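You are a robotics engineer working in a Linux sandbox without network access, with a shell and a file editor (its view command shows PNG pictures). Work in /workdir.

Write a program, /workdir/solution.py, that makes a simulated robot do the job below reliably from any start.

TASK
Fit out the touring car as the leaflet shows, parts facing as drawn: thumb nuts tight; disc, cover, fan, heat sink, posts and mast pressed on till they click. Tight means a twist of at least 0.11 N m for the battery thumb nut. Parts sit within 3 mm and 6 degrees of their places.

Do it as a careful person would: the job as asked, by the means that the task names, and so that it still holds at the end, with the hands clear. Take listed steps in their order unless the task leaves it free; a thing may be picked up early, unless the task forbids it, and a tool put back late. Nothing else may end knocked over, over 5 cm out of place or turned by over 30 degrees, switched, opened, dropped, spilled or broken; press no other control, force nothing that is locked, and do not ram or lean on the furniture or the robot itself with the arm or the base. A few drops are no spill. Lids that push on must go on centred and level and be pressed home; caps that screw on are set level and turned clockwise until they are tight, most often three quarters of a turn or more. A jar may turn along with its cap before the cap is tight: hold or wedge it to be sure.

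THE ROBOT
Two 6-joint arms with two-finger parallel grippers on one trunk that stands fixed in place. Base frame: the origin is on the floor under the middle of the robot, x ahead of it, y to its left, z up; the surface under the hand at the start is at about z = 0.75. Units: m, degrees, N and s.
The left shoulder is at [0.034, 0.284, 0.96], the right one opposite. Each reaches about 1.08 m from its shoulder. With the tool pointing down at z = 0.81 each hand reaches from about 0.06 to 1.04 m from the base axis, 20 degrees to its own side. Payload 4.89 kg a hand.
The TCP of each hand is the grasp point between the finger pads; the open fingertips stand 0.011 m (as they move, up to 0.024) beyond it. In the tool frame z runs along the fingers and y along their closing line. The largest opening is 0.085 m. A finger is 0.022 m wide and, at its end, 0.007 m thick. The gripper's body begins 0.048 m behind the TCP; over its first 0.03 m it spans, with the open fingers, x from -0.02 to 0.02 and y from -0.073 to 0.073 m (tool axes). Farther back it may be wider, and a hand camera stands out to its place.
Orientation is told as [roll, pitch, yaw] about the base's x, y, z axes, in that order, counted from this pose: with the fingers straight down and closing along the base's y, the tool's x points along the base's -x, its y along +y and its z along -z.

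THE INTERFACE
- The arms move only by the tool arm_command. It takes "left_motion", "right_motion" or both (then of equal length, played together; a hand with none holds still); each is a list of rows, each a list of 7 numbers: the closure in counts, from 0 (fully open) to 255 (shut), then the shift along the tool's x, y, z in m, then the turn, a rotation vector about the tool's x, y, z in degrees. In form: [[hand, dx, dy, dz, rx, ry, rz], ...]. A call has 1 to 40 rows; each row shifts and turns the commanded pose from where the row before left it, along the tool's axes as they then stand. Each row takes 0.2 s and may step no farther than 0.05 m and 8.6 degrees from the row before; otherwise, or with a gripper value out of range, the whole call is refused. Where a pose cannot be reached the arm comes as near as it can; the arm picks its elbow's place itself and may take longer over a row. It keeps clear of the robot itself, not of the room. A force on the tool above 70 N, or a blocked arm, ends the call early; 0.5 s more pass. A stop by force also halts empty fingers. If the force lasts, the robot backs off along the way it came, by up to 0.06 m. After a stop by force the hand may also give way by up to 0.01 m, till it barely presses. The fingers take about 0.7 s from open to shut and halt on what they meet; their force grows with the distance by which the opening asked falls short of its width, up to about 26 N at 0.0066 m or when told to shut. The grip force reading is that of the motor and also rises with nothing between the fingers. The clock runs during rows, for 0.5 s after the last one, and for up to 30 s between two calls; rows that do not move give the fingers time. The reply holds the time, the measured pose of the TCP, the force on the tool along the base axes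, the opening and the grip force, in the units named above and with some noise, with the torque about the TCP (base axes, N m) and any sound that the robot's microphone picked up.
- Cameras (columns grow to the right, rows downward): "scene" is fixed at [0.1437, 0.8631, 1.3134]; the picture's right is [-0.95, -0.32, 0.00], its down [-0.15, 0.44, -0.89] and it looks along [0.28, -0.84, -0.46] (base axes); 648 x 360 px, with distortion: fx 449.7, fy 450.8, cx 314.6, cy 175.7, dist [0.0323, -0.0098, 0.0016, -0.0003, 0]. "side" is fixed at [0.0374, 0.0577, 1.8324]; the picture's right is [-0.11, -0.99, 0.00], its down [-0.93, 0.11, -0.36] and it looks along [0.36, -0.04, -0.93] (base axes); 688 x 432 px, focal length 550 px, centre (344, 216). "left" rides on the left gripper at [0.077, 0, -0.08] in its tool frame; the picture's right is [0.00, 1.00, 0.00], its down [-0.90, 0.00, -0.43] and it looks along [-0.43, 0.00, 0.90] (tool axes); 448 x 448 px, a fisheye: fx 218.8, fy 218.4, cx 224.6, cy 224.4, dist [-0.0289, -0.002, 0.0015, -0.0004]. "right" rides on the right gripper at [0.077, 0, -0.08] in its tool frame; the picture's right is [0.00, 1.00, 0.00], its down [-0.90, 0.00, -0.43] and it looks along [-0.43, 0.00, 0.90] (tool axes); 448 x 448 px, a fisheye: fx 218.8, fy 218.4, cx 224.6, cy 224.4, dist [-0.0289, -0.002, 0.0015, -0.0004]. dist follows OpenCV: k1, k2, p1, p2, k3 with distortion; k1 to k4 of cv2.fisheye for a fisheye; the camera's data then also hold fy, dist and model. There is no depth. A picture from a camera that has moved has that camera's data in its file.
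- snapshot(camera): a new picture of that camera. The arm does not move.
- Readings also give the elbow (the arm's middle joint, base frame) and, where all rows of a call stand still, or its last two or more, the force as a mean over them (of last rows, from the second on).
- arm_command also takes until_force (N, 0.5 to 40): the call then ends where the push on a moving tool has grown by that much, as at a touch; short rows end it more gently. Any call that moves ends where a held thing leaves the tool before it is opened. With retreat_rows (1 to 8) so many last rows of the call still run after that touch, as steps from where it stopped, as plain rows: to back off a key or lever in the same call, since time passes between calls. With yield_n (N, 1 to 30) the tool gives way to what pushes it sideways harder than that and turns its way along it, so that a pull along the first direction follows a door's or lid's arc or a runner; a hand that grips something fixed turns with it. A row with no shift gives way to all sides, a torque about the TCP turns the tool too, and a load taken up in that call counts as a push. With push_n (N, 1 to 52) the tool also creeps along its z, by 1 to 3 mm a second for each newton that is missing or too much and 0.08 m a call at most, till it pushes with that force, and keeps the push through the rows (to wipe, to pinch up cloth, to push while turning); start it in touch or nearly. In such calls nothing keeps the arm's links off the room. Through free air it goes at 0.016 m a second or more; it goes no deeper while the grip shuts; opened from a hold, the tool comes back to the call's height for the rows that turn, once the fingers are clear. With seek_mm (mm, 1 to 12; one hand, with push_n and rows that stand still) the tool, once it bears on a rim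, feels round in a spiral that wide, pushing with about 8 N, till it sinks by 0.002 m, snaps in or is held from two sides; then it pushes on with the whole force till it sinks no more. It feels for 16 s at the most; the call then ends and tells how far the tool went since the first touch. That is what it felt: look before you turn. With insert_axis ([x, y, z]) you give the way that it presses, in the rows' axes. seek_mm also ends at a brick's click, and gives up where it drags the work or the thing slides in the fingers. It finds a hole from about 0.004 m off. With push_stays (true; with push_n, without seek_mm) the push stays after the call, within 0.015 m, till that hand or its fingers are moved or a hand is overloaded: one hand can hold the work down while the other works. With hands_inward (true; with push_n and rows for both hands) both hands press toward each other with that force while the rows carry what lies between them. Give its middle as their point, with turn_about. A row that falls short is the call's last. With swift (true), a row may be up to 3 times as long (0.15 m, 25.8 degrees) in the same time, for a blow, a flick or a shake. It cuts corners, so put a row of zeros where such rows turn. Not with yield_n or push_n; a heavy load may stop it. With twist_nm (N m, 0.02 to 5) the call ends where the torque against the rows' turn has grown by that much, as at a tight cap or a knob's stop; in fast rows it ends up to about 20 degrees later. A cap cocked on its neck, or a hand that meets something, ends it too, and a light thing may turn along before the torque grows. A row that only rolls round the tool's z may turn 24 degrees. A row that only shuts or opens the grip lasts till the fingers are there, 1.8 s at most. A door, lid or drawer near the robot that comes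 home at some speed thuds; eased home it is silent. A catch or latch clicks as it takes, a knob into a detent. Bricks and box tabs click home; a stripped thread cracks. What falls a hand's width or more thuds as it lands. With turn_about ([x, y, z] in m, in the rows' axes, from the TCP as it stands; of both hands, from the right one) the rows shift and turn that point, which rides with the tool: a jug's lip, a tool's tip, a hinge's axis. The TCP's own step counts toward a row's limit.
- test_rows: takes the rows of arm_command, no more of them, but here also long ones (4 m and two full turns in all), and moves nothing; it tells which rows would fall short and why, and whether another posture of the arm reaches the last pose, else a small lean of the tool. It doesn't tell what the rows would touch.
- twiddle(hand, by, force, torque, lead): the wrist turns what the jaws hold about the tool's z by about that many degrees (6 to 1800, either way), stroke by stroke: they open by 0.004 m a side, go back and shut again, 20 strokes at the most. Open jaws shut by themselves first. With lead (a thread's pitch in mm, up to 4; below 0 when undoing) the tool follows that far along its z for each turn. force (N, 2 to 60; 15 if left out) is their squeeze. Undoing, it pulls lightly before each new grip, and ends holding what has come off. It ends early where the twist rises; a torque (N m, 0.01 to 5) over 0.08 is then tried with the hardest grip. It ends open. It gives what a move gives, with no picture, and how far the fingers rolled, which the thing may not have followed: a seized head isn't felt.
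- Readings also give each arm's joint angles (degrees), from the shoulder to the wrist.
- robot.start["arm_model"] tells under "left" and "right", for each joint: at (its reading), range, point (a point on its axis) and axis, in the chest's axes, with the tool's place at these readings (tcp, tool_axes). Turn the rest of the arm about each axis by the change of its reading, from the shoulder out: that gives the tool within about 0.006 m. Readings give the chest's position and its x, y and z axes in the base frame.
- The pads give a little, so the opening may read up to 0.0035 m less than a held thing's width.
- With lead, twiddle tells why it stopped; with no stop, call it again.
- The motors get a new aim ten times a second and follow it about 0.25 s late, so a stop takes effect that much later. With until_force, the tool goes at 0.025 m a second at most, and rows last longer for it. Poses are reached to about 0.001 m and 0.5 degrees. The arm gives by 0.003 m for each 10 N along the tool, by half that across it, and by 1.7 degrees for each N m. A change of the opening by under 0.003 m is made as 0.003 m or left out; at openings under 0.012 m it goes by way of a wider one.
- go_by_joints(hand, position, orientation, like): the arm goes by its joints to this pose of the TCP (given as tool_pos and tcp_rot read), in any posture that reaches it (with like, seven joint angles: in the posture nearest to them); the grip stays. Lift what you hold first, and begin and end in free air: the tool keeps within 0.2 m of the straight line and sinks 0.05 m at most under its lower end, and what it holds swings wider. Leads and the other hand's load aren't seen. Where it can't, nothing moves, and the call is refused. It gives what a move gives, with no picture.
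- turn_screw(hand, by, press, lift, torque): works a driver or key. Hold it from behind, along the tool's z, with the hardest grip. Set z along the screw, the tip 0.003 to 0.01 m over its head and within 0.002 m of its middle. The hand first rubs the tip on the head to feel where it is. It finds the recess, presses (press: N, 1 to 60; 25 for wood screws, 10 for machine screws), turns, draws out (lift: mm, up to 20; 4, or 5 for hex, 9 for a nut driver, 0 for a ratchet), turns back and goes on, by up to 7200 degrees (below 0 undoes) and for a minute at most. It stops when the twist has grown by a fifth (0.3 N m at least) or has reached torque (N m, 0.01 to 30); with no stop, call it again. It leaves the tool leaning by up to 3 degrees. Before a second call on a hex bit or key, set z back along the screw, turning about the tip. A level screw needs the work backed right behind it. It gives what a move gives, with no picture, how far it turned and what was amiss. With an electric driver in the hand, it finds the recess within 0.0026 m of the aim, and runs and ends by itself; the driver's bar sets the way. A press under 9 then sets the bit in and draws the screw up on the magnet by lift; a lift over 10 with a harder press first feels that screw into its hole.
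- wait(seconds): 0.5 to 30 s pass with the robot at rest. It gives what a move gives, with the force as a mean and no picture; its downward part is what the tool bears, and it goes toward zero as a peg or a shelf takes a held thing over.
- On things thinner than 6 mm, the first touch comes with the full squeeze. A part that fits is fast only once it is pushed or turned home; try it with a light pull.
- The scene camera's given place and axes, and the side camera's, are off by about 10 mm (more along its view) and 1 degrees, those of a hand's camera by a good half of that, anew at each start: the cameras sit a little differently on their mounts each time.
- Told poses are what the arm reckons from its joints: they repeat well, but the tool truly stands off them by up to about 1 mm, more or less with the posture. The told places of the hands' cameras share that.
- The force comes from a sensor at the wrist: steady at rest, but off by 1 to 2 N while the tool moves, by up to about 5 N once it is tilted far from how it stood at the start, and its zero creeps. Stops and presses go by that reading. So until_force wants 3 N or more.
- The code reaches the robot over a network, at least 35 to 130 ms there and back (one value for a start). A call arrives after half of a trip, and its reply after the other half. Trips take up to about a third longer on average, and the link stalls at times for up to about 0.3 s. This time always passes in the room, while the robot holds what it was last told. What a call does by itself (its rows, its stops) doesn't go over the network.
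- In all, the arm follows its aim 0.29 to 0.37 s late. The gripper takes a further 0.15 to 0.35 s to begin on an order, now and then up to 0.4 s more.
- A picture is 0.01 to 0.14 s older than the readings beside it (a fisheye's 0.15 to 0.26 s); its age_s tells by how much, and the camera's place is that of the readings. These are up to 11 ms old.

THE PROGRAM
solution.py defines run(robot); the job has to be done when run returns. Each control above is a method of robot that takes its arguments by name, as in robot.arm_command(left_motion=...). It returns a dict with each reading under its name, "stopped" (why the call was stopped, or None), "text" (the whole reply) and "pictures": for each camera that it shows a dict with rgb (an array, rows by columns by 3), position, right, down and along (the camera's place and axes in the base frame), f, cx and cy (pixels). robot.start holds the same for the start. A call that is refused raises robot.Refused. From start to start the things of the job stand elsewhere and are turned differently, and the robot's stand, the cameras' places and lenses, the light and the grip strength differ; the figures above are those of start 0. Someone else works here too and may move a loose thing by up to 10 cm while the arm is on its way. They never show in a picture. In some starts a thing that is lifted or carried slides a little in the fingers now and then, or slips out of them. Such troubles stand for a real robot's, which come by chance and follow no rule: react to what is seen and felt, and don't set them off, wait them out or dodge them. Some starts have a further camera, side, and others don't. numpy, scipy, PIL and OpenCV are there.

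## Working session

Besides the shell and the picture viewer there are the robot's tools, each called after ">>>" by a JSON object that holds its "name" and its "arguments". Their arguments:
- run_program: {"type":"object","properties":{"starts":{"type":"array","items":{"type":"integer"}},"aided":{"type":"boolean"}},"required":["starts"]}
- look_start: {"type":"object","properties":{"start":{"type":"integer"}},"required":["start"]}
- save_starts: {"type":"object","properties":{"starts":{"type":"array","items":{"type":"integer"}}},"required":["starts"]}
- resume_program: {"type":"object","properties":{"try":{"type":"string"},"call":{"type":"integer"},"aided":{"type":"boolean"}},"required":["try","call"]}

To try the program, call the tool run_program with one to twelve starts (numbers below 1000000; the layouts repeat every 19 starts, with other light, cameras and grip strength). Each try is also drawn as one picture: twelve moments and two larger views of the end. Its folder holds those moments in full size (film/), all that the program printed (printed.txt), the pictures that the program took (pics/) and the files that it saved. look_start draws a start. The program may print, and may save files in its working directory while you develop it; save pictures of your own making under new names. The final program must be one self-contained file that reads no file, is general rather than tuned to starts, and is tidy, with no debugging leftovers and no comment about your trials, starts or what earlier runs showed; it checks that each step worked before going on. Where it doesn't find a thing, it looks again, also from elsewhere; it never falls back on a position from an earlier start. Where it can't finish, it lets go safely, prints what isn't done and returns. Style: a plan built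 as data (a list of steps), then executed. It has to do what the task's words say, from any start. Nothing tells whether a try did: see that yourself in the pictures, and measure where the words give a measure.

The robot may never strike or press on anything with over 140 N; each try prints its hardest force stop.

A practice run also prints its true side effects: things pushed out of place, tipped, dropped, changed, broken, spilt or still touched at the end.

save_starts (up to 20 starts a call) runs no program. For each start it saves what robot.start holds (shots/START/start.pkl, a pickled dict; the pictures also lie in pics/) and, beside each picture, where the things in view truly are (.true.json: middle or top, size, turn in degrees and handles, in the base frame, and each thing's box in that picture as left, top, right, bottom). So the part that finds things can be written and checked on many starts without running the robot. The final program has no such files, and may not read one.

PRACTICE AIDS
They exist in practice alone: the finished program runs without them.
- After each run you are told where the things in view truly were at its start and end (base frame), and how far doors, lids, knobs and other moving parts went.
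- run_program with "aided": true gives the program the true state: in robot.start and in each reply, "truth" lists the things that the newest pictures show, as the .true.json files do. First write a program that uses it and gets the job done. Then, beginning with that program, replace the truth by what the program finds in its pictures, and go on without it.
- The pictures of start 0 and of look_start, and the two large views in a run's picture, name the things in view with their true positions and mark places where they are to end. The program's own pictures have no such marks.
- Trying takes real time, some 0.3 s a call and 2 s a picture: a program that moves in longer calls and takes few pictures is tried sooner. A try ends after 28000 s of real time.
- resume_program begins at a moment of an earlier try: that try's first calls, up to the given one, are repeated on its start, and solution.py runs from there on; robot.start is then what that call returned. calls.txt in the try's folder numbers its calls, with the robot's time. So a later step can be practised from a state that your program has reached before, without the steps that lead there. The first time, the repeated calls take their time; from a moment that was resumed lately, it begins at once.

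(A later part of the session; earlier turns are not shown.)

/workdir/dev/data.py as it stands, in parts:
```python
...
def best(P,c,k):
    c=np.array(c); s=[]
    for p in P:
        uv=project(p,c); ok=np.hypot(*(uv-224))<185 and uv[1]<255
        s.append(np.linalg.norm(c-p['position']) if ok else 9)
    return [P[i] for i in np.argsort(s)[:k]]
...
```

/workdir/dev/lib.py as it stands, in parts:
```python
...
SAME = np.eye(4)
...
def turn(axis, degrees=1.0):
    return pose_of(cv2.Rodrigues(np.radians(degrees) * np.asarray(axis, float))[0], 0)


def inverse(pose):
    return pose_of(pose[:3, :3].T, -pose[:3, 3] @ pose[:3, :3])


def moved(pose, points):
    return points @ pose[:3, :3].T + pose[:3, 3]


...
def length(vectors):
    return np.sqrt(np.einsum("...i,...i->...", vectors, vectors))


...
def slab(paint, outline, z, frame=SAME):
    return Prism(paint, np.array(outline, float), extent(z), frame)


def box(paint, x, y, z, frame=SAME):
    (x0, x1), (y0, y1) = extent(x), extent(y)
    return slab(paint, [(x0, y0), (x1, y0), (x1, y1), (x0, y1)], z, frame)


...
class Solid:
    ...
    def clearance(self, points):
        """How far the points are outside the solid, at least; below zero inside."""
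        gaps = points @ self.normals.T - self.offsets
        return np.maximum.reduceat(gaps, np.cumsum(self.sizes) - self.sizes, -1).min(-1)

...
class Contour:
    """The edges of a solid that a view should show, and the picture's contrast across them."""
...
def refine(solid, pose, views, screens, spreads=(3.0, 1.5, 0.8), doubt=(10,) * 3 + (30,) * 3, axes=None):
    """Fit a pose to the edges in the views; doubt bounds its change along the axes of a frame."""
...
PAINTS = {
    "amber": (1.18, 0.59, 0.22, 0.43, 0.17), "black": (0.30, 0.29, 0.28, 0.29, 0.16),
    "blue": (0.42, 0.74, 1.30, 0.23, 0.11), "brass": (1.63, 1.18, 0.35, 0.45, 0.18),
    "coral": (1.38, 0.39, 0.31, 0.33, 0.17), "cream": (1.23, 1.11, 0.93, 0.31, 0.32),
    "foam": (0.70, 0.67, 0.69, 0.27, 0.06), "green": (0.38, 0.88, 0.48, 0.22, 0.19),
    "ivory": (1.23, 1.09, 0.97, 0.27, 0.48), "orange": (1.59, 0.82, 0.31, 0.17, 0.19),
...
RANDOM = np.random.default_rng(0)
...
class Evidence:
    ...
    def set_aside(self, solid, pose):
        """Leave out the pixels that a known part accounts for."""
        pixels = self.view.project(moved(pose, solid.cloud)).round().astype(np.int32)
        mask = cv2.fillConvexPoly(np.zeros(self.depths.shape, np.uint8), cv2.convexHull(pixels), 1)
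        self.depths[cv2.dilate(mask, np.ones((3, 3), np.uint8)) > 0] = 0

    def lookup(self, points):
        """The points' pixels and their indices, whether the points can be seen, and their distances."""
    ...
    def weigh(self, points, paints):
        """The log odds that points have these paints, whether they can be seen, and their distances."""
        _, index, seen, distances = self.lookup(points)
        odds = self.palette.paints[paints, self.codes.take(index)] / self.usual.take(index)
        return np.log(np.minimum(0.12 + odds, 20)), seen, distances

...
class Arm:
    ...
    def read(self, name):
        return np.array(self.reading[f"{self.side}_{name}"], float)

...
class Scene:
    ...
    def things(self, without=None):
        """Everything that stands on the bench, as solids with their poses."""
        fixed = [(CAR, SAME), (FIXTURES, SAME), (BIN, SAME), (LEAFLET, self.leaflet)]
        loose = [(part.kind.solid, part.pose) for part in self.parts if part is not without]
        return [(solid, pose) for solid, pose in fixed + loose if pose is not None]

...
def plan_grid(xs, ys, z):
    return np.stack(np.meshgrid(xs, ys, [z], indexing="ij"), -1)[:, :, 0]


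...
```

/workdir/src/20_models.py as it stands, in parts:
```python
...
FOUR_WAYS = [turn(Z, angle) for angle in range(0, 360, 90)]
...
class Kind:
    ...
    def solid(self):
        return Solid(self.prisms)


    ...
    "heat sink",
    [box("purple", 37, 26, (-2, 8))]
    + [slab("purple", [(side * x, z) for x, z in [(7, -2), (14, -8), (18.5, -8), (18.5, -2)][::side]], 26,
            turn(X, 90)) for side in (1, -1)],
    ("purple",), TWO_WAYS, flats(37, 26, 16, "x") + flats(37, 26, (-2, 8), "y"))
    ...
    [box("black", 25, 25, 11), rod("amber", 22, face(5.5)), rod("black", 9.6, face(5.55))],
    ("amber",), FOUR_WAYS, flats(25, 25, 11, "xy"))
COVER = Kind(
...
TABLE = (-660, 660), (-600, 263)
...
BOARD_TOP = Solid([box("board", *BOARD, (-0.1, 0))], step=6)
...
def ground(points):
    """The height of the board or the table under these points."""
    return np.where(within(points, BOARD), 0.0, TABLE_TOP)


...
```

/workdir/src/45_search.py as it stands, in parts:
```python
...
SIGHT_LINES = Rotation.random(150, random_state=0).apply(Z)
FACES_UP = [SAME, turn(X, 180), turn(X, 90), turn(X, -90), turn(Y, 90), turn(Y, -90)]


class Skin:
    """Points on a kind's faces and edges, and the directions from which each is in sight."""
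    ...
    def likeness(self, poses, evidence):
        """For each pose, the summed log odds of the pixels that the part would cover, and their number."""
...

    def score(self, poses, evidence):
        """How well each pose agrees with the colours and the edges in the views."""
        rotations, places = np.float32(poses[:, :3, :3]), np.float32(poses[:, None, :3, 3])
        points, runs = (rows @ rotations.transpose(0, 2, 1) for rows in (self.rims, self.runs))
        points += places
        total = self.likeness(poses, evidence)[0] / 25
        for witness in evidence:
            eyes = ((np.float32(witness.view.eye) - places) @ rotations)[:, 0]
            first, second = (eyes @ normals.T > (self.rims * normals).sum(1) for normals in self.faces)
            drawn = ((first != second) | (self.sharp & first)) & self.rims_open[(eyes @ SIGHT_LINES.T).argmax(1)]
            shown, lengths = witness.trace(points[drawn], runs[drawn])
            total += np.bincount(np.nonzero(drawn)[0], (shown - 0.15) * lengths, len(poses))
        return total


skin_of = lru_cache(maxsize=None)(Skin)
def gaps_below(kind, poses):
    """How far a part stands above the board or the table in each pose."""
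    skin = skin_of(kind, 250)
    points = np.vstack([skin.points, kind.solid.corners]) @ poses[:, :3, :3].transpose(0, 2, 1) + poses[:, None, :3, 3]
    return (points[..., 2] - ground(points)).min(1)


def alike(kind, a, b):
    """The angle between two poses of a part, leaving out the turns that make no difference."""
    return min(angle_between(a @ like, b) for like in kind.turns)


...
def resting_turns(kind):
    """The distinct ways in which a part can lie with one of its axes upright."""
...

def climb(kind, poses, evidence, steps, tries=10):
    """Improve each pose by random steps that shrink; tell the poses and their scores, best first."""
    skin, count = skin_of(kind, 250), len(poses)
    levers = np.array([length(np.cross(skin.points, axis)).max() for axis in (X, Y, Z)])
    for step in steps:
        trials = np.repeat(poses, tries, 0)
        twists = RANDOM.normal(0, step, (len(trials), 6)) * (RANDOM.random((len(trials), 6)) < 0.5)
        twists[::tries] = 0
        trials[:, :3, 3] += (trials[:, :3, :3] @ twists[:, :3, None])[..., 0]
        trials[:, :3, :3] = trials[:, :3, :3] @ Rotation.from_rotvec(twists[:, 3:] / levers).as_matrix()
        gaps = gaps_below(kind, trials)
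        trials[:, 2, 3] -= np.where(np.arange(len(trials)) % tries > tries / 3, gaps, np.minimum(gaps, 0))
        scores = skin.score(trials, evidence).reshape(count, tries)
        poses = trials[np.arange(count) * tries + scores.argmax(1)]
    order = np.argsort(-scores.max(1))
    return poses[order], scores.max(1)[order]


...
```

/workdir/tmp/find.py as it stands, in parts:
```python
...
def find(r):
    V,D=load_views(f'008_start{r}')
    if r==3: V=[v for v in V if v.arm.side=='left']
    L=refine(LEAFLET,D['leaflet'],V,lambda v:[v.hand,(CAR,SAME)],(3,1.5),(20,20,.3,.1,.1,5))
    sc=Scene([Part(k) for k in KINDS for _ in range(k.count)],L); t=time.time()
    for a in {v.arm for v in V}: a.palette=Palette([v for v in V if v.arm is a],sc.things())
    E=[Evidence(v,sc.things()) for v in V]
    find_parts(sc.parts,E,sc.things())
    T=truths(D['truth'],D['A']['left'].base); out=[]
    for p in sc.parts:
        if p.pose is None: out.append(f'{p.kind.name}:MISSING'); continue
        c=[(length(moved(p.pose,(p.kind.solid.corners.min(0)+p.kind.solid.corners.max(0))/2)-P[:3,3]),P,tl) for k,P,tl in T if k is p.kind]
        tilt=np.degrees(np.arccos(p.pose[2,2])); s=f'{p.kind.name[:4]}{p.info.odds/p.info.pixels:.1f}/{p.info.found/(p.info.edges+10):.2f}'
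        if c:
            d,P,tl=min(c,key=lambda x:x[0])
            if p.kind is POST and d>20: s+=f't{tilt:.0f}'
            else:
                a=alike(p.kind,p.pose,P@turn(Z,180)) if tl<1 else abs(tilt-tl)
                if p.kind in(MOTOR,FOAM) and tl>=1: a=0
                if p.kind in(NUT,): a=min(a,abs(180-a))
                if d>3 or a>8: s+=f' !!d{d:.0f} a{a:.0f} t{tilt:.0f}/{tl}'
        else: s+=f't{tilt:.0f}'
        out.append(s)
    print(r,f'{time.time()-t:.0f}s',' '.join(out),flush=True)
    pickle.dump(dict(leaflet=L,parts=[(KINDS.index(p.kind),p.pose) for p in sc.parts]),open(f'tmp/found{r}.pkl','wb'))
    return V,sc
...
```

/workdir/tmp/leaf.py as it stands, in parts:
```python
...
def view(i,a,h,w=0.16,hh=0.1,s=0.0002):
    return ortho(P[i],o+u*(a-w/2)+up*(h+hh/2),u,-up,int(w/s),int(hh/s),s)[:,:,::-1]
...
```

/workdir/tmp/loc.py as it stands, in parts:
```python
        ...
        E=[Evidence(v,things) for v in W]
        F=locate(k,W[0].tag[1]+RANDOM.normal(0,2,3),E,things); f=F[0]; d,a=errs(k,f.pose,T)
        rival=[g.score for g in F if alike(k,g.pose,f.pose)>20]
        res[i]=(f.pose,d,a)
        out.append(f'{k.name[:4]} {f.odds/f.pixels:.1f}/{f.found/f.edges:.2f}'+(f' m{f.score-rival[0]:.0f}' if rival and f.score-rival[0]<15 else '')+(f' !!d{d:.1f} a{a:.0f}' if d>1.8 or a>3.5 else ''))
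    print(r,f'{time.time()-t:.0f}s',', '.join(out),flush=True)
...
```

View /workdir/tmp/o.png

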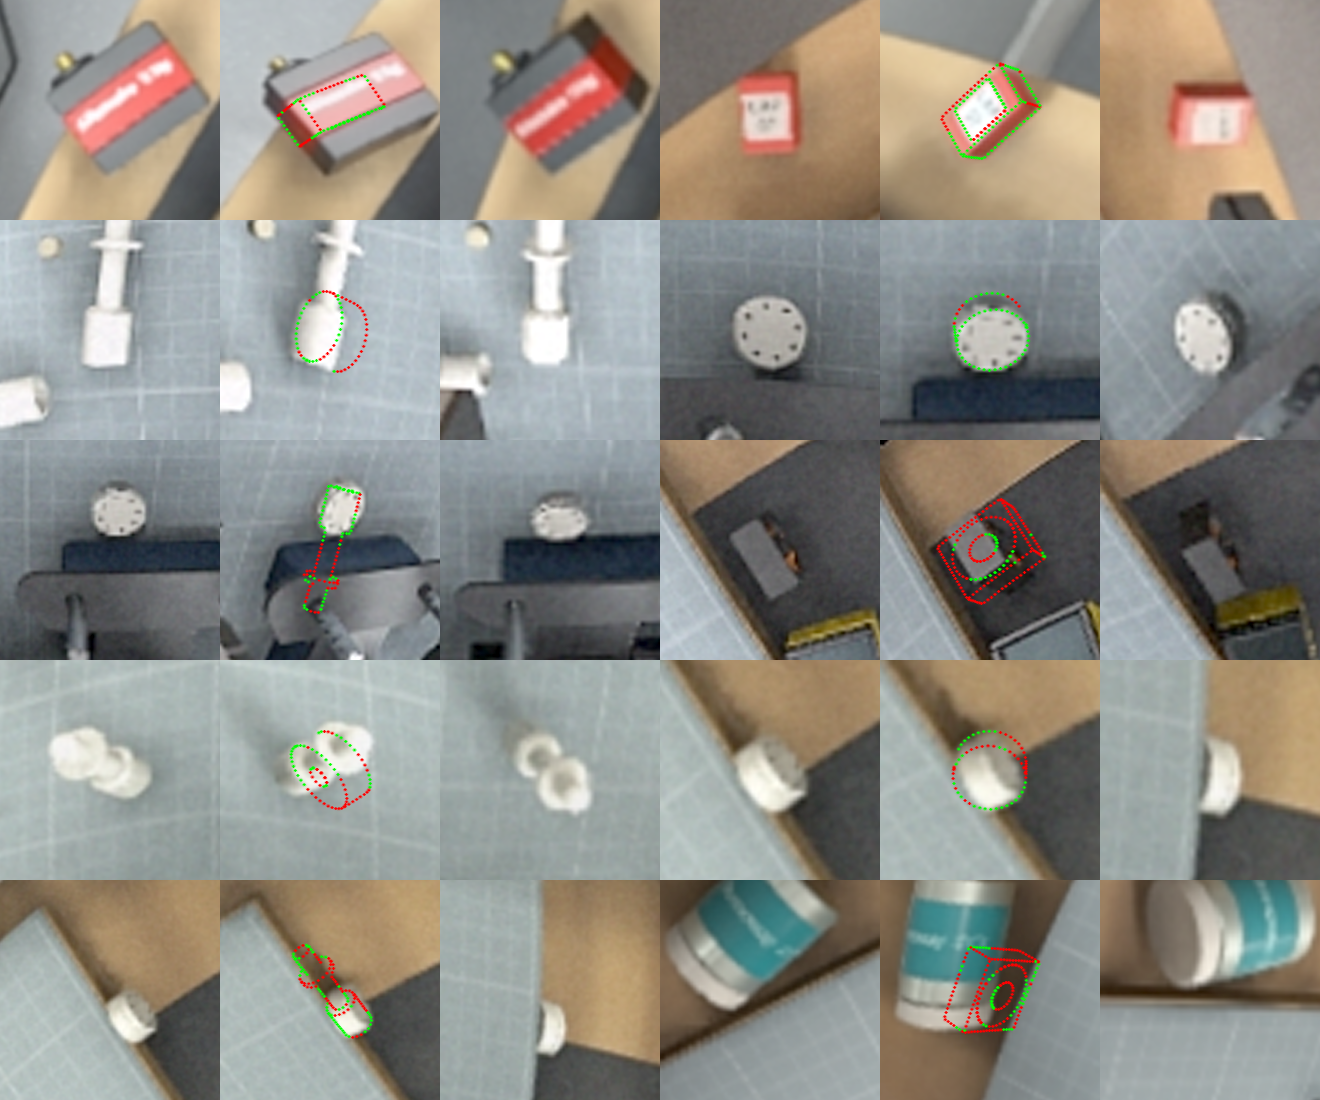

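```bash
cd /workdir && python3 - <<'E'
p='/workdir/src/45_search.py'; s=open(p).read()
i=s.index("def climb(")
s=s[:i]+'''def climb(kind, poses, evidence, steps, doubt, tries=10):
    """Improve each pose by random steps that shrink; tell the poses, the best first."""
    skin, count = skin_of(kind, 250), len(poses)
    levers = np.array([length(np.cross(skin.points, axis)).max() for axis in (X, Y, Z)])
    for step in steps:
        trials = np.repeat(poses, tries, 0)
        twists = RANDOM.normal(0, step, (len(trials), 6)) * (RANDOM.random((len(trials), 6)) < 0.5)
        twists[::tries] = 0
        trials[:, :3, 3] += (trials[:, :3, :3] @ twists[:, :3, None])[..., 0]
        trials[:, :3, :3] = trials[:, :3, :3] @ Rotation.from_rotvec(twists[:, 3:] / levers).as_matrix()
        gaps = gaps_below(kind, trials)
        trials[:, 2, 3] -= np.where(np.arange(len(trials)) % tries > tries / 3, gaps, np.minimum(gaps, 0))
        scores = skin.score(trials, evidence, doubt).reshape(count, tries)
        poses = trials[np.arange(count) * tries + scores.argmax(1)]
    return poses[np.argsort(-scores.max(1))]


def witnesses(evidence, place, count):
    """The views that show a place best."""
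    def merit(witness):
        *_, seen, distances = witness.lookup(place + 12 * np.array([0 * X, X, -X, Y, -Y]))
        return seen.mean() / distances[0] ** 2

    return [witness for witness in sorted(evidence, key=merit, reverse=True)[:count] if merit(witness) > 0]


def likely_poses(kind, place, evidence, count):
    """Some poses near a place that fit the views, the best first."""
    turns, step = resting_turns(kind), 2.5 + 0.1 * kind.solid.radius
    poses = np.repeat(turns, 700 // len(turns), 0)
    poses[:, :3, 3] = place + RANDOM.normal(0, 2 + 0.2 * kind.solid.radius, (len(poses), 3))
    poses[:, 2, 3] -= gaps_below(kind, poses)
    scores = skin_of(kind, 250).score(poses, evidence, 0.1).reshape(len(turns), -1)
    poses = poses.reshape(len(turns), -1, 4, 4)[np.arange(len(turns)), scores.argmax(1)]
    poses = climb(kind, poses[np.argsort(-scores.max(1))[:4 * count]], evidence, np.geomspace(step, step / 2, 6), 0.1)
    return climb(kind, poses[:count], evidence, np.geomspace(step * 0.7, 0.4, 22), 0.25)


def distinct(kind, poses):
    kept = []
    for pose in poses:
        if all(alike(kind, pose, other) > 12 or length((pose - other)[:3, 3]) > 3 for other in kept):
            kept.append(pose)
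    return kept


@dataclass
class Fit:
    """A pose with what speaks for it: the log odds of its pixels and the edges found, and their counts."""
    pose: np.ndarray
    odds: float
    pixels: float
    found: float
    edges: float

    @property
    def score(self):
        return self.odds / 25 + 2.5 * self.found - 1.15 * self.edges

    @property
    def support(self):
        return self.found / (self.edges + 10) * (self.odds > 0)


def polish(kind, pose, evidence, things, spreads=(2.0, 1.2, 0.8), **bounds):
    """Lay a pose on the edges in the views, and judge it."""
    def screens(view):
        return things + [view.hand, (BOARD_TOP, SAME)]

    views = [witness.view for witness in evidence]
    pose = refine(kind.solid, pose, views, screens, spreads, **bounds)
    (odds,), (pixels,) = skin_of(kind, 1200).likeness(pose[None], evidence)
    found, edges = np.sum([Contour(view, kind.solid, pose, screens(view), 2).support() for view in views], 0)
    return Fit(pose, odds, pixels, found, edges)


def locate(kind, place, evidence, things):
    """The best fit of a part near a place, after comparing it with the same shape turned over and about."""
    poses = distinct(kind, likely_poses(kind, place, evidence, 8))[:3]
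    turned = distinct(kind, [poses[0] @ spin @ face_up for face_up in FACES_UP for spin in FOUR_WAYS])[1:]
    poses += list(climb(kind, np.array(turned), evidence, np.geomspace(2, 0.4, 8), 0.3)[:3])
    return max((polish(kind, pose, evidence, things) for pose in distinct(kind, poses)), key=lambda fit: fit.score)


def overlaps(kind, pose, things):
    """Whether a part in this pose would stand partly inside something else."""
    points = moved(pose, skin_of(kind, 250).points)
    return any((solid.clearance(moved(inverse(other), points)) < -2).mean() > 0.06 for solid, other in things)


def mark_maps(evidence, paints, dissent, step=3.0):
    """A plan of the table and how strongly the views show each paint there; dissent caps one view's say against."""
    plan = plan_grid(np.arange(*TABLE[0], step), np.arange(-380, TABLE[1][1] + 20, step), 0)
    indices, maps = np.array([list(PAINTS).index(paint) for paint in paints]), []
    for height in (6, 18, 45):
        plan[..., 2] = ground(plan) + height
        votes, counts = np.zeros((len(paints), *plan.shape[:2]), np.float32), np.ones(plan.shape[:2], np.float32)
        for witness in evidence:
            near = length(plan - witness.view.eye) < 400
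            odds, seen, _ = witness.weigh(np.float32(plan[near]), indices[:, None])
            votes[:, near] += seen * np.maximum(odds, -dissent)
            counts[near] += seen
        maps.append(np.maximum(votes / counts, 0))
    plan[..., 2] = ground(plan) + 10
    return plan, dict(zip(paints, np.max(maps, 0)))


def peaks(votes, size):
    """The cells of the strongest patches of about a size (in cells) on a map."""
    smooth = cv2.GaussianBlur(votes, (0, 0), size / 4)
    cells = np.argwhere((smooth == cv2.dilate(smooth, np.ones((2 * int(size / 2) + 1,) * 2))) & (smooth > 0.02))
    return sorted(map(tuple, cells), key=lambda cell: -smooth[cell])[:20]


def find_parts(scene, evidence):
    """Give the missing parts the poses that explain the most of the views, the plainest finds first."""
    queue, tried = [], []

    def consider(kind, place):
        tried.append((kind, place))
        near = witnesses(evidence, place, 5)
        if near:
            pose = likely_poses(kind, place, near, 5)[0]
            queue.append((polish(kind, pose, near, scene.things(), (1.5, 0.8)), kind, near))

    for least, dissent, seeds in SEARCH_ROUNDS:
        missing = [part for part in scene.parts if part.pose is None]
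        kinds = [part.kind for part in missing]
        if not kinds:
            break
        plan, maps = mark_maps(evidence, sorted({paint for kind in kinds for paint in kind.marks}), dissent)
        for kind in dict.fromkeys(kinds):
            for paint in kind.marks[:seeds]:
                places = [plan[cell] for cell in peaks(maps[paint], kind.solid.radius / 3)]
                places = [place for place in places if all(k is not kind or length(place - p) > 9 for k, p in tried)]
                for place in places[:kinds.count(kind) * seeds]:
                    consider(kind, place)
        doubtful = []
        while queue:
            entry = fit, kind, near = queue.pop(int(np.argmax([entry[0].score for entry in queue])))
            part = next((part for part in missing if part.kind is kind and part.pose is None), None)
            left = skin_of(kind, 1200).likeness(fit.pose[None], near)[1][0] / (fit.pixels + 1)
            if part is None or left < 0.5 or overlaps(kind, fit.pose, scene.things()):
                continue
            if fit.support < least:
                doubtful.append(entry)
                continue
            part.pose = fit.pose
            part.info = fit
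            for witness in evidence:
                witness.set_aside(kind.solid, fit.pose)
        queue += doubtful
'''
s=s.replace("def score(self, poses, evidence):","def score(self, poses, evidence, doubt):").replace("(shown - 0.15) * lengths","(shown - doubt) * lengths").replace('''with the colours and the edges in the views."""''','''with the colours and edges in the views; doubt is what an edge costs."""''')
s=s.replace("turn(Y, -90)]\n","""turn(Y, -90)]
# The share of its edges that a find needs, a view's say against a mark, and the seeds for each part.
SEARCH_ROUNDS = (0.57, 2, 1), (0.55, 2, 2), (0.5, 1, 2), (0.44, 0.4, 3), (0.42, 0.2, 4), (0.36, 1, 4)
""",1)
open(p,'w').write(s)
p='/workdir/src/20_models.py'; s=open(p).read()
s=s.replace('''    [box("purple", 37, 26, (-2, 8))]
    + [slab("purple", [(side * x, z) for x, z in [(7, -2), (14, -8), (18.5, -8), (18.5, -2)][::side]], 26,
            turn(X, 90)) for side in (1, -1)],''','''    [box("purple", 37, 26, (-2, 8))]
    + [slab("purple", [(side * x, z) for x, z in [(5, -2), (13.5, -8), (18.5, -8), (18.5, -2)][::side]], 26,
            turn(X, 90)) for side in (1, -1)],''').replace('("amber",), FOUR','("amber", "black"), FOUR')
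open(p,'w').write(s)
p='/workdir/tmp/find.py'; s=open(p).read()
s=s.replace("find_parts(sc.parts,E,sc.things())","find_parts(sc,E)")
s=s.replace("out.append(s)","out+=[s]*('!!' in s or p.info.support<.55)")
open(p,'w').write(s)
p='/workdir/tmp/loc.py'; s=open(p).read()
s=s.replace("F=locate(k,W[0].tag[1]+RANDOM.normal(0,2,3),E,things); f=F[0];","f=locate(k,W[0].tag[1]+RANDOM.normal(0,2,3),E,things); F=[];")
s=s.replace("        out.append(f'{k.name","        if d>1.8 or a>3.5 or f.support<.45: out.append(f'{k.name")
open(p,'w').write(s)
E
./all2 tmp/loc.py "1 3 5 7 9" "12 14 16 17 18";  ./all2 tmp/find.py "0 12 1 2 7" "5 9 14 16 17 18"
```

```text
1 21s post 0.3/0.24
3 10s serv 0.8/0.48 !!d2.1 a0
5 17s 
7 17s fan 2.1/0.68 !!d1.9 a1, serv 0.5/0.49 !!d1.8 a0
9 18s 
12 22s tran 2.6/0.61 !!d0.6 a4
14 17s 
16 17s 
17 17s post 0.6/0.31
18 18s serv 1.2/0.45 !!d1.9 a7
Traceback (most recent call last):
  File "/workdir/tmp/find.py", line 29, in <module>
    for r in map(int,sys.argv[1:]): find(r)
                                    ~~~~^^^
  File "/workdir/tmp/find.py", line 24, in find
    out+=[s]*('!!' in s or p.info.support<.55)
         ~~~^^~~~~~~~~~~~~~~~~~~~~~~~~~~~~~~~~
TypeError: can't multiply sequence by non-int of type 'numpy.bool'
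Traceback (most recent call last):
  File "/workdir/tmp/find.py", line 29, in <module>
    for r in map(int,sys.argv[1:]): find(r)
                                    ~~~~^^^
  File "/workdir/tmp/find.py", line 24, in find
    out+=[s]*('!!' in s or p.info.support<.55)
         ~~~^^~~~~~~~~~~~~~~~~~~~~~~~~~~~~~~~~
TypeError: can't multiply sequence by non-int of type 'numpy.bool'
```

```bash
cd /workdir && sed -i "s/out+=\[s\]\*('!!' in s or p.info.support<.55)/out+=[s]*bool('!!' in s or p.info.support<.55)/" tmp/find.py; ./all2 tmp/find.py "0 12 1 2 7" "5 9 14 16 17 18"
```

```text
0 32s spee2.0/0.52 !!d0 a90 t3/0 serv0.6/0.46 heat1.8/0.62 !!d1 a179 t179/0
12 31s heat1.0/0.58 !!d2 a178 t178/0
1 27s fan0.3/0.52 !!d26 a19 t71/90 thum1.9/0.76 !!d1 a8 t4/0
2 24s 
7 28s spee1.4/0.53 serv0.6/0.45 heat2.3/0.62 !!d2 a178 t178/0 cove1.8/0.63 !!d1 a127 t154/27
5 30s 
9 25s serv0.5/0.51 heat1.8/0.60 !!d3 a178 t178/0
14 25s heat2.0/0.56 !!d2 a177 t177/0
16 24s heat2.3/0.53 cove2.1/0.64 !!d1 a179 t179/0
17 23s heat2.1/0.61 !!d1 a176 t176/0 cove2.8/0.64 !!d1 a180 t180/0
18 28s heat1.4/0.62 !!d1 a179 t179/0 disc1.9/0.63 !!d1 a8 t93/85
```

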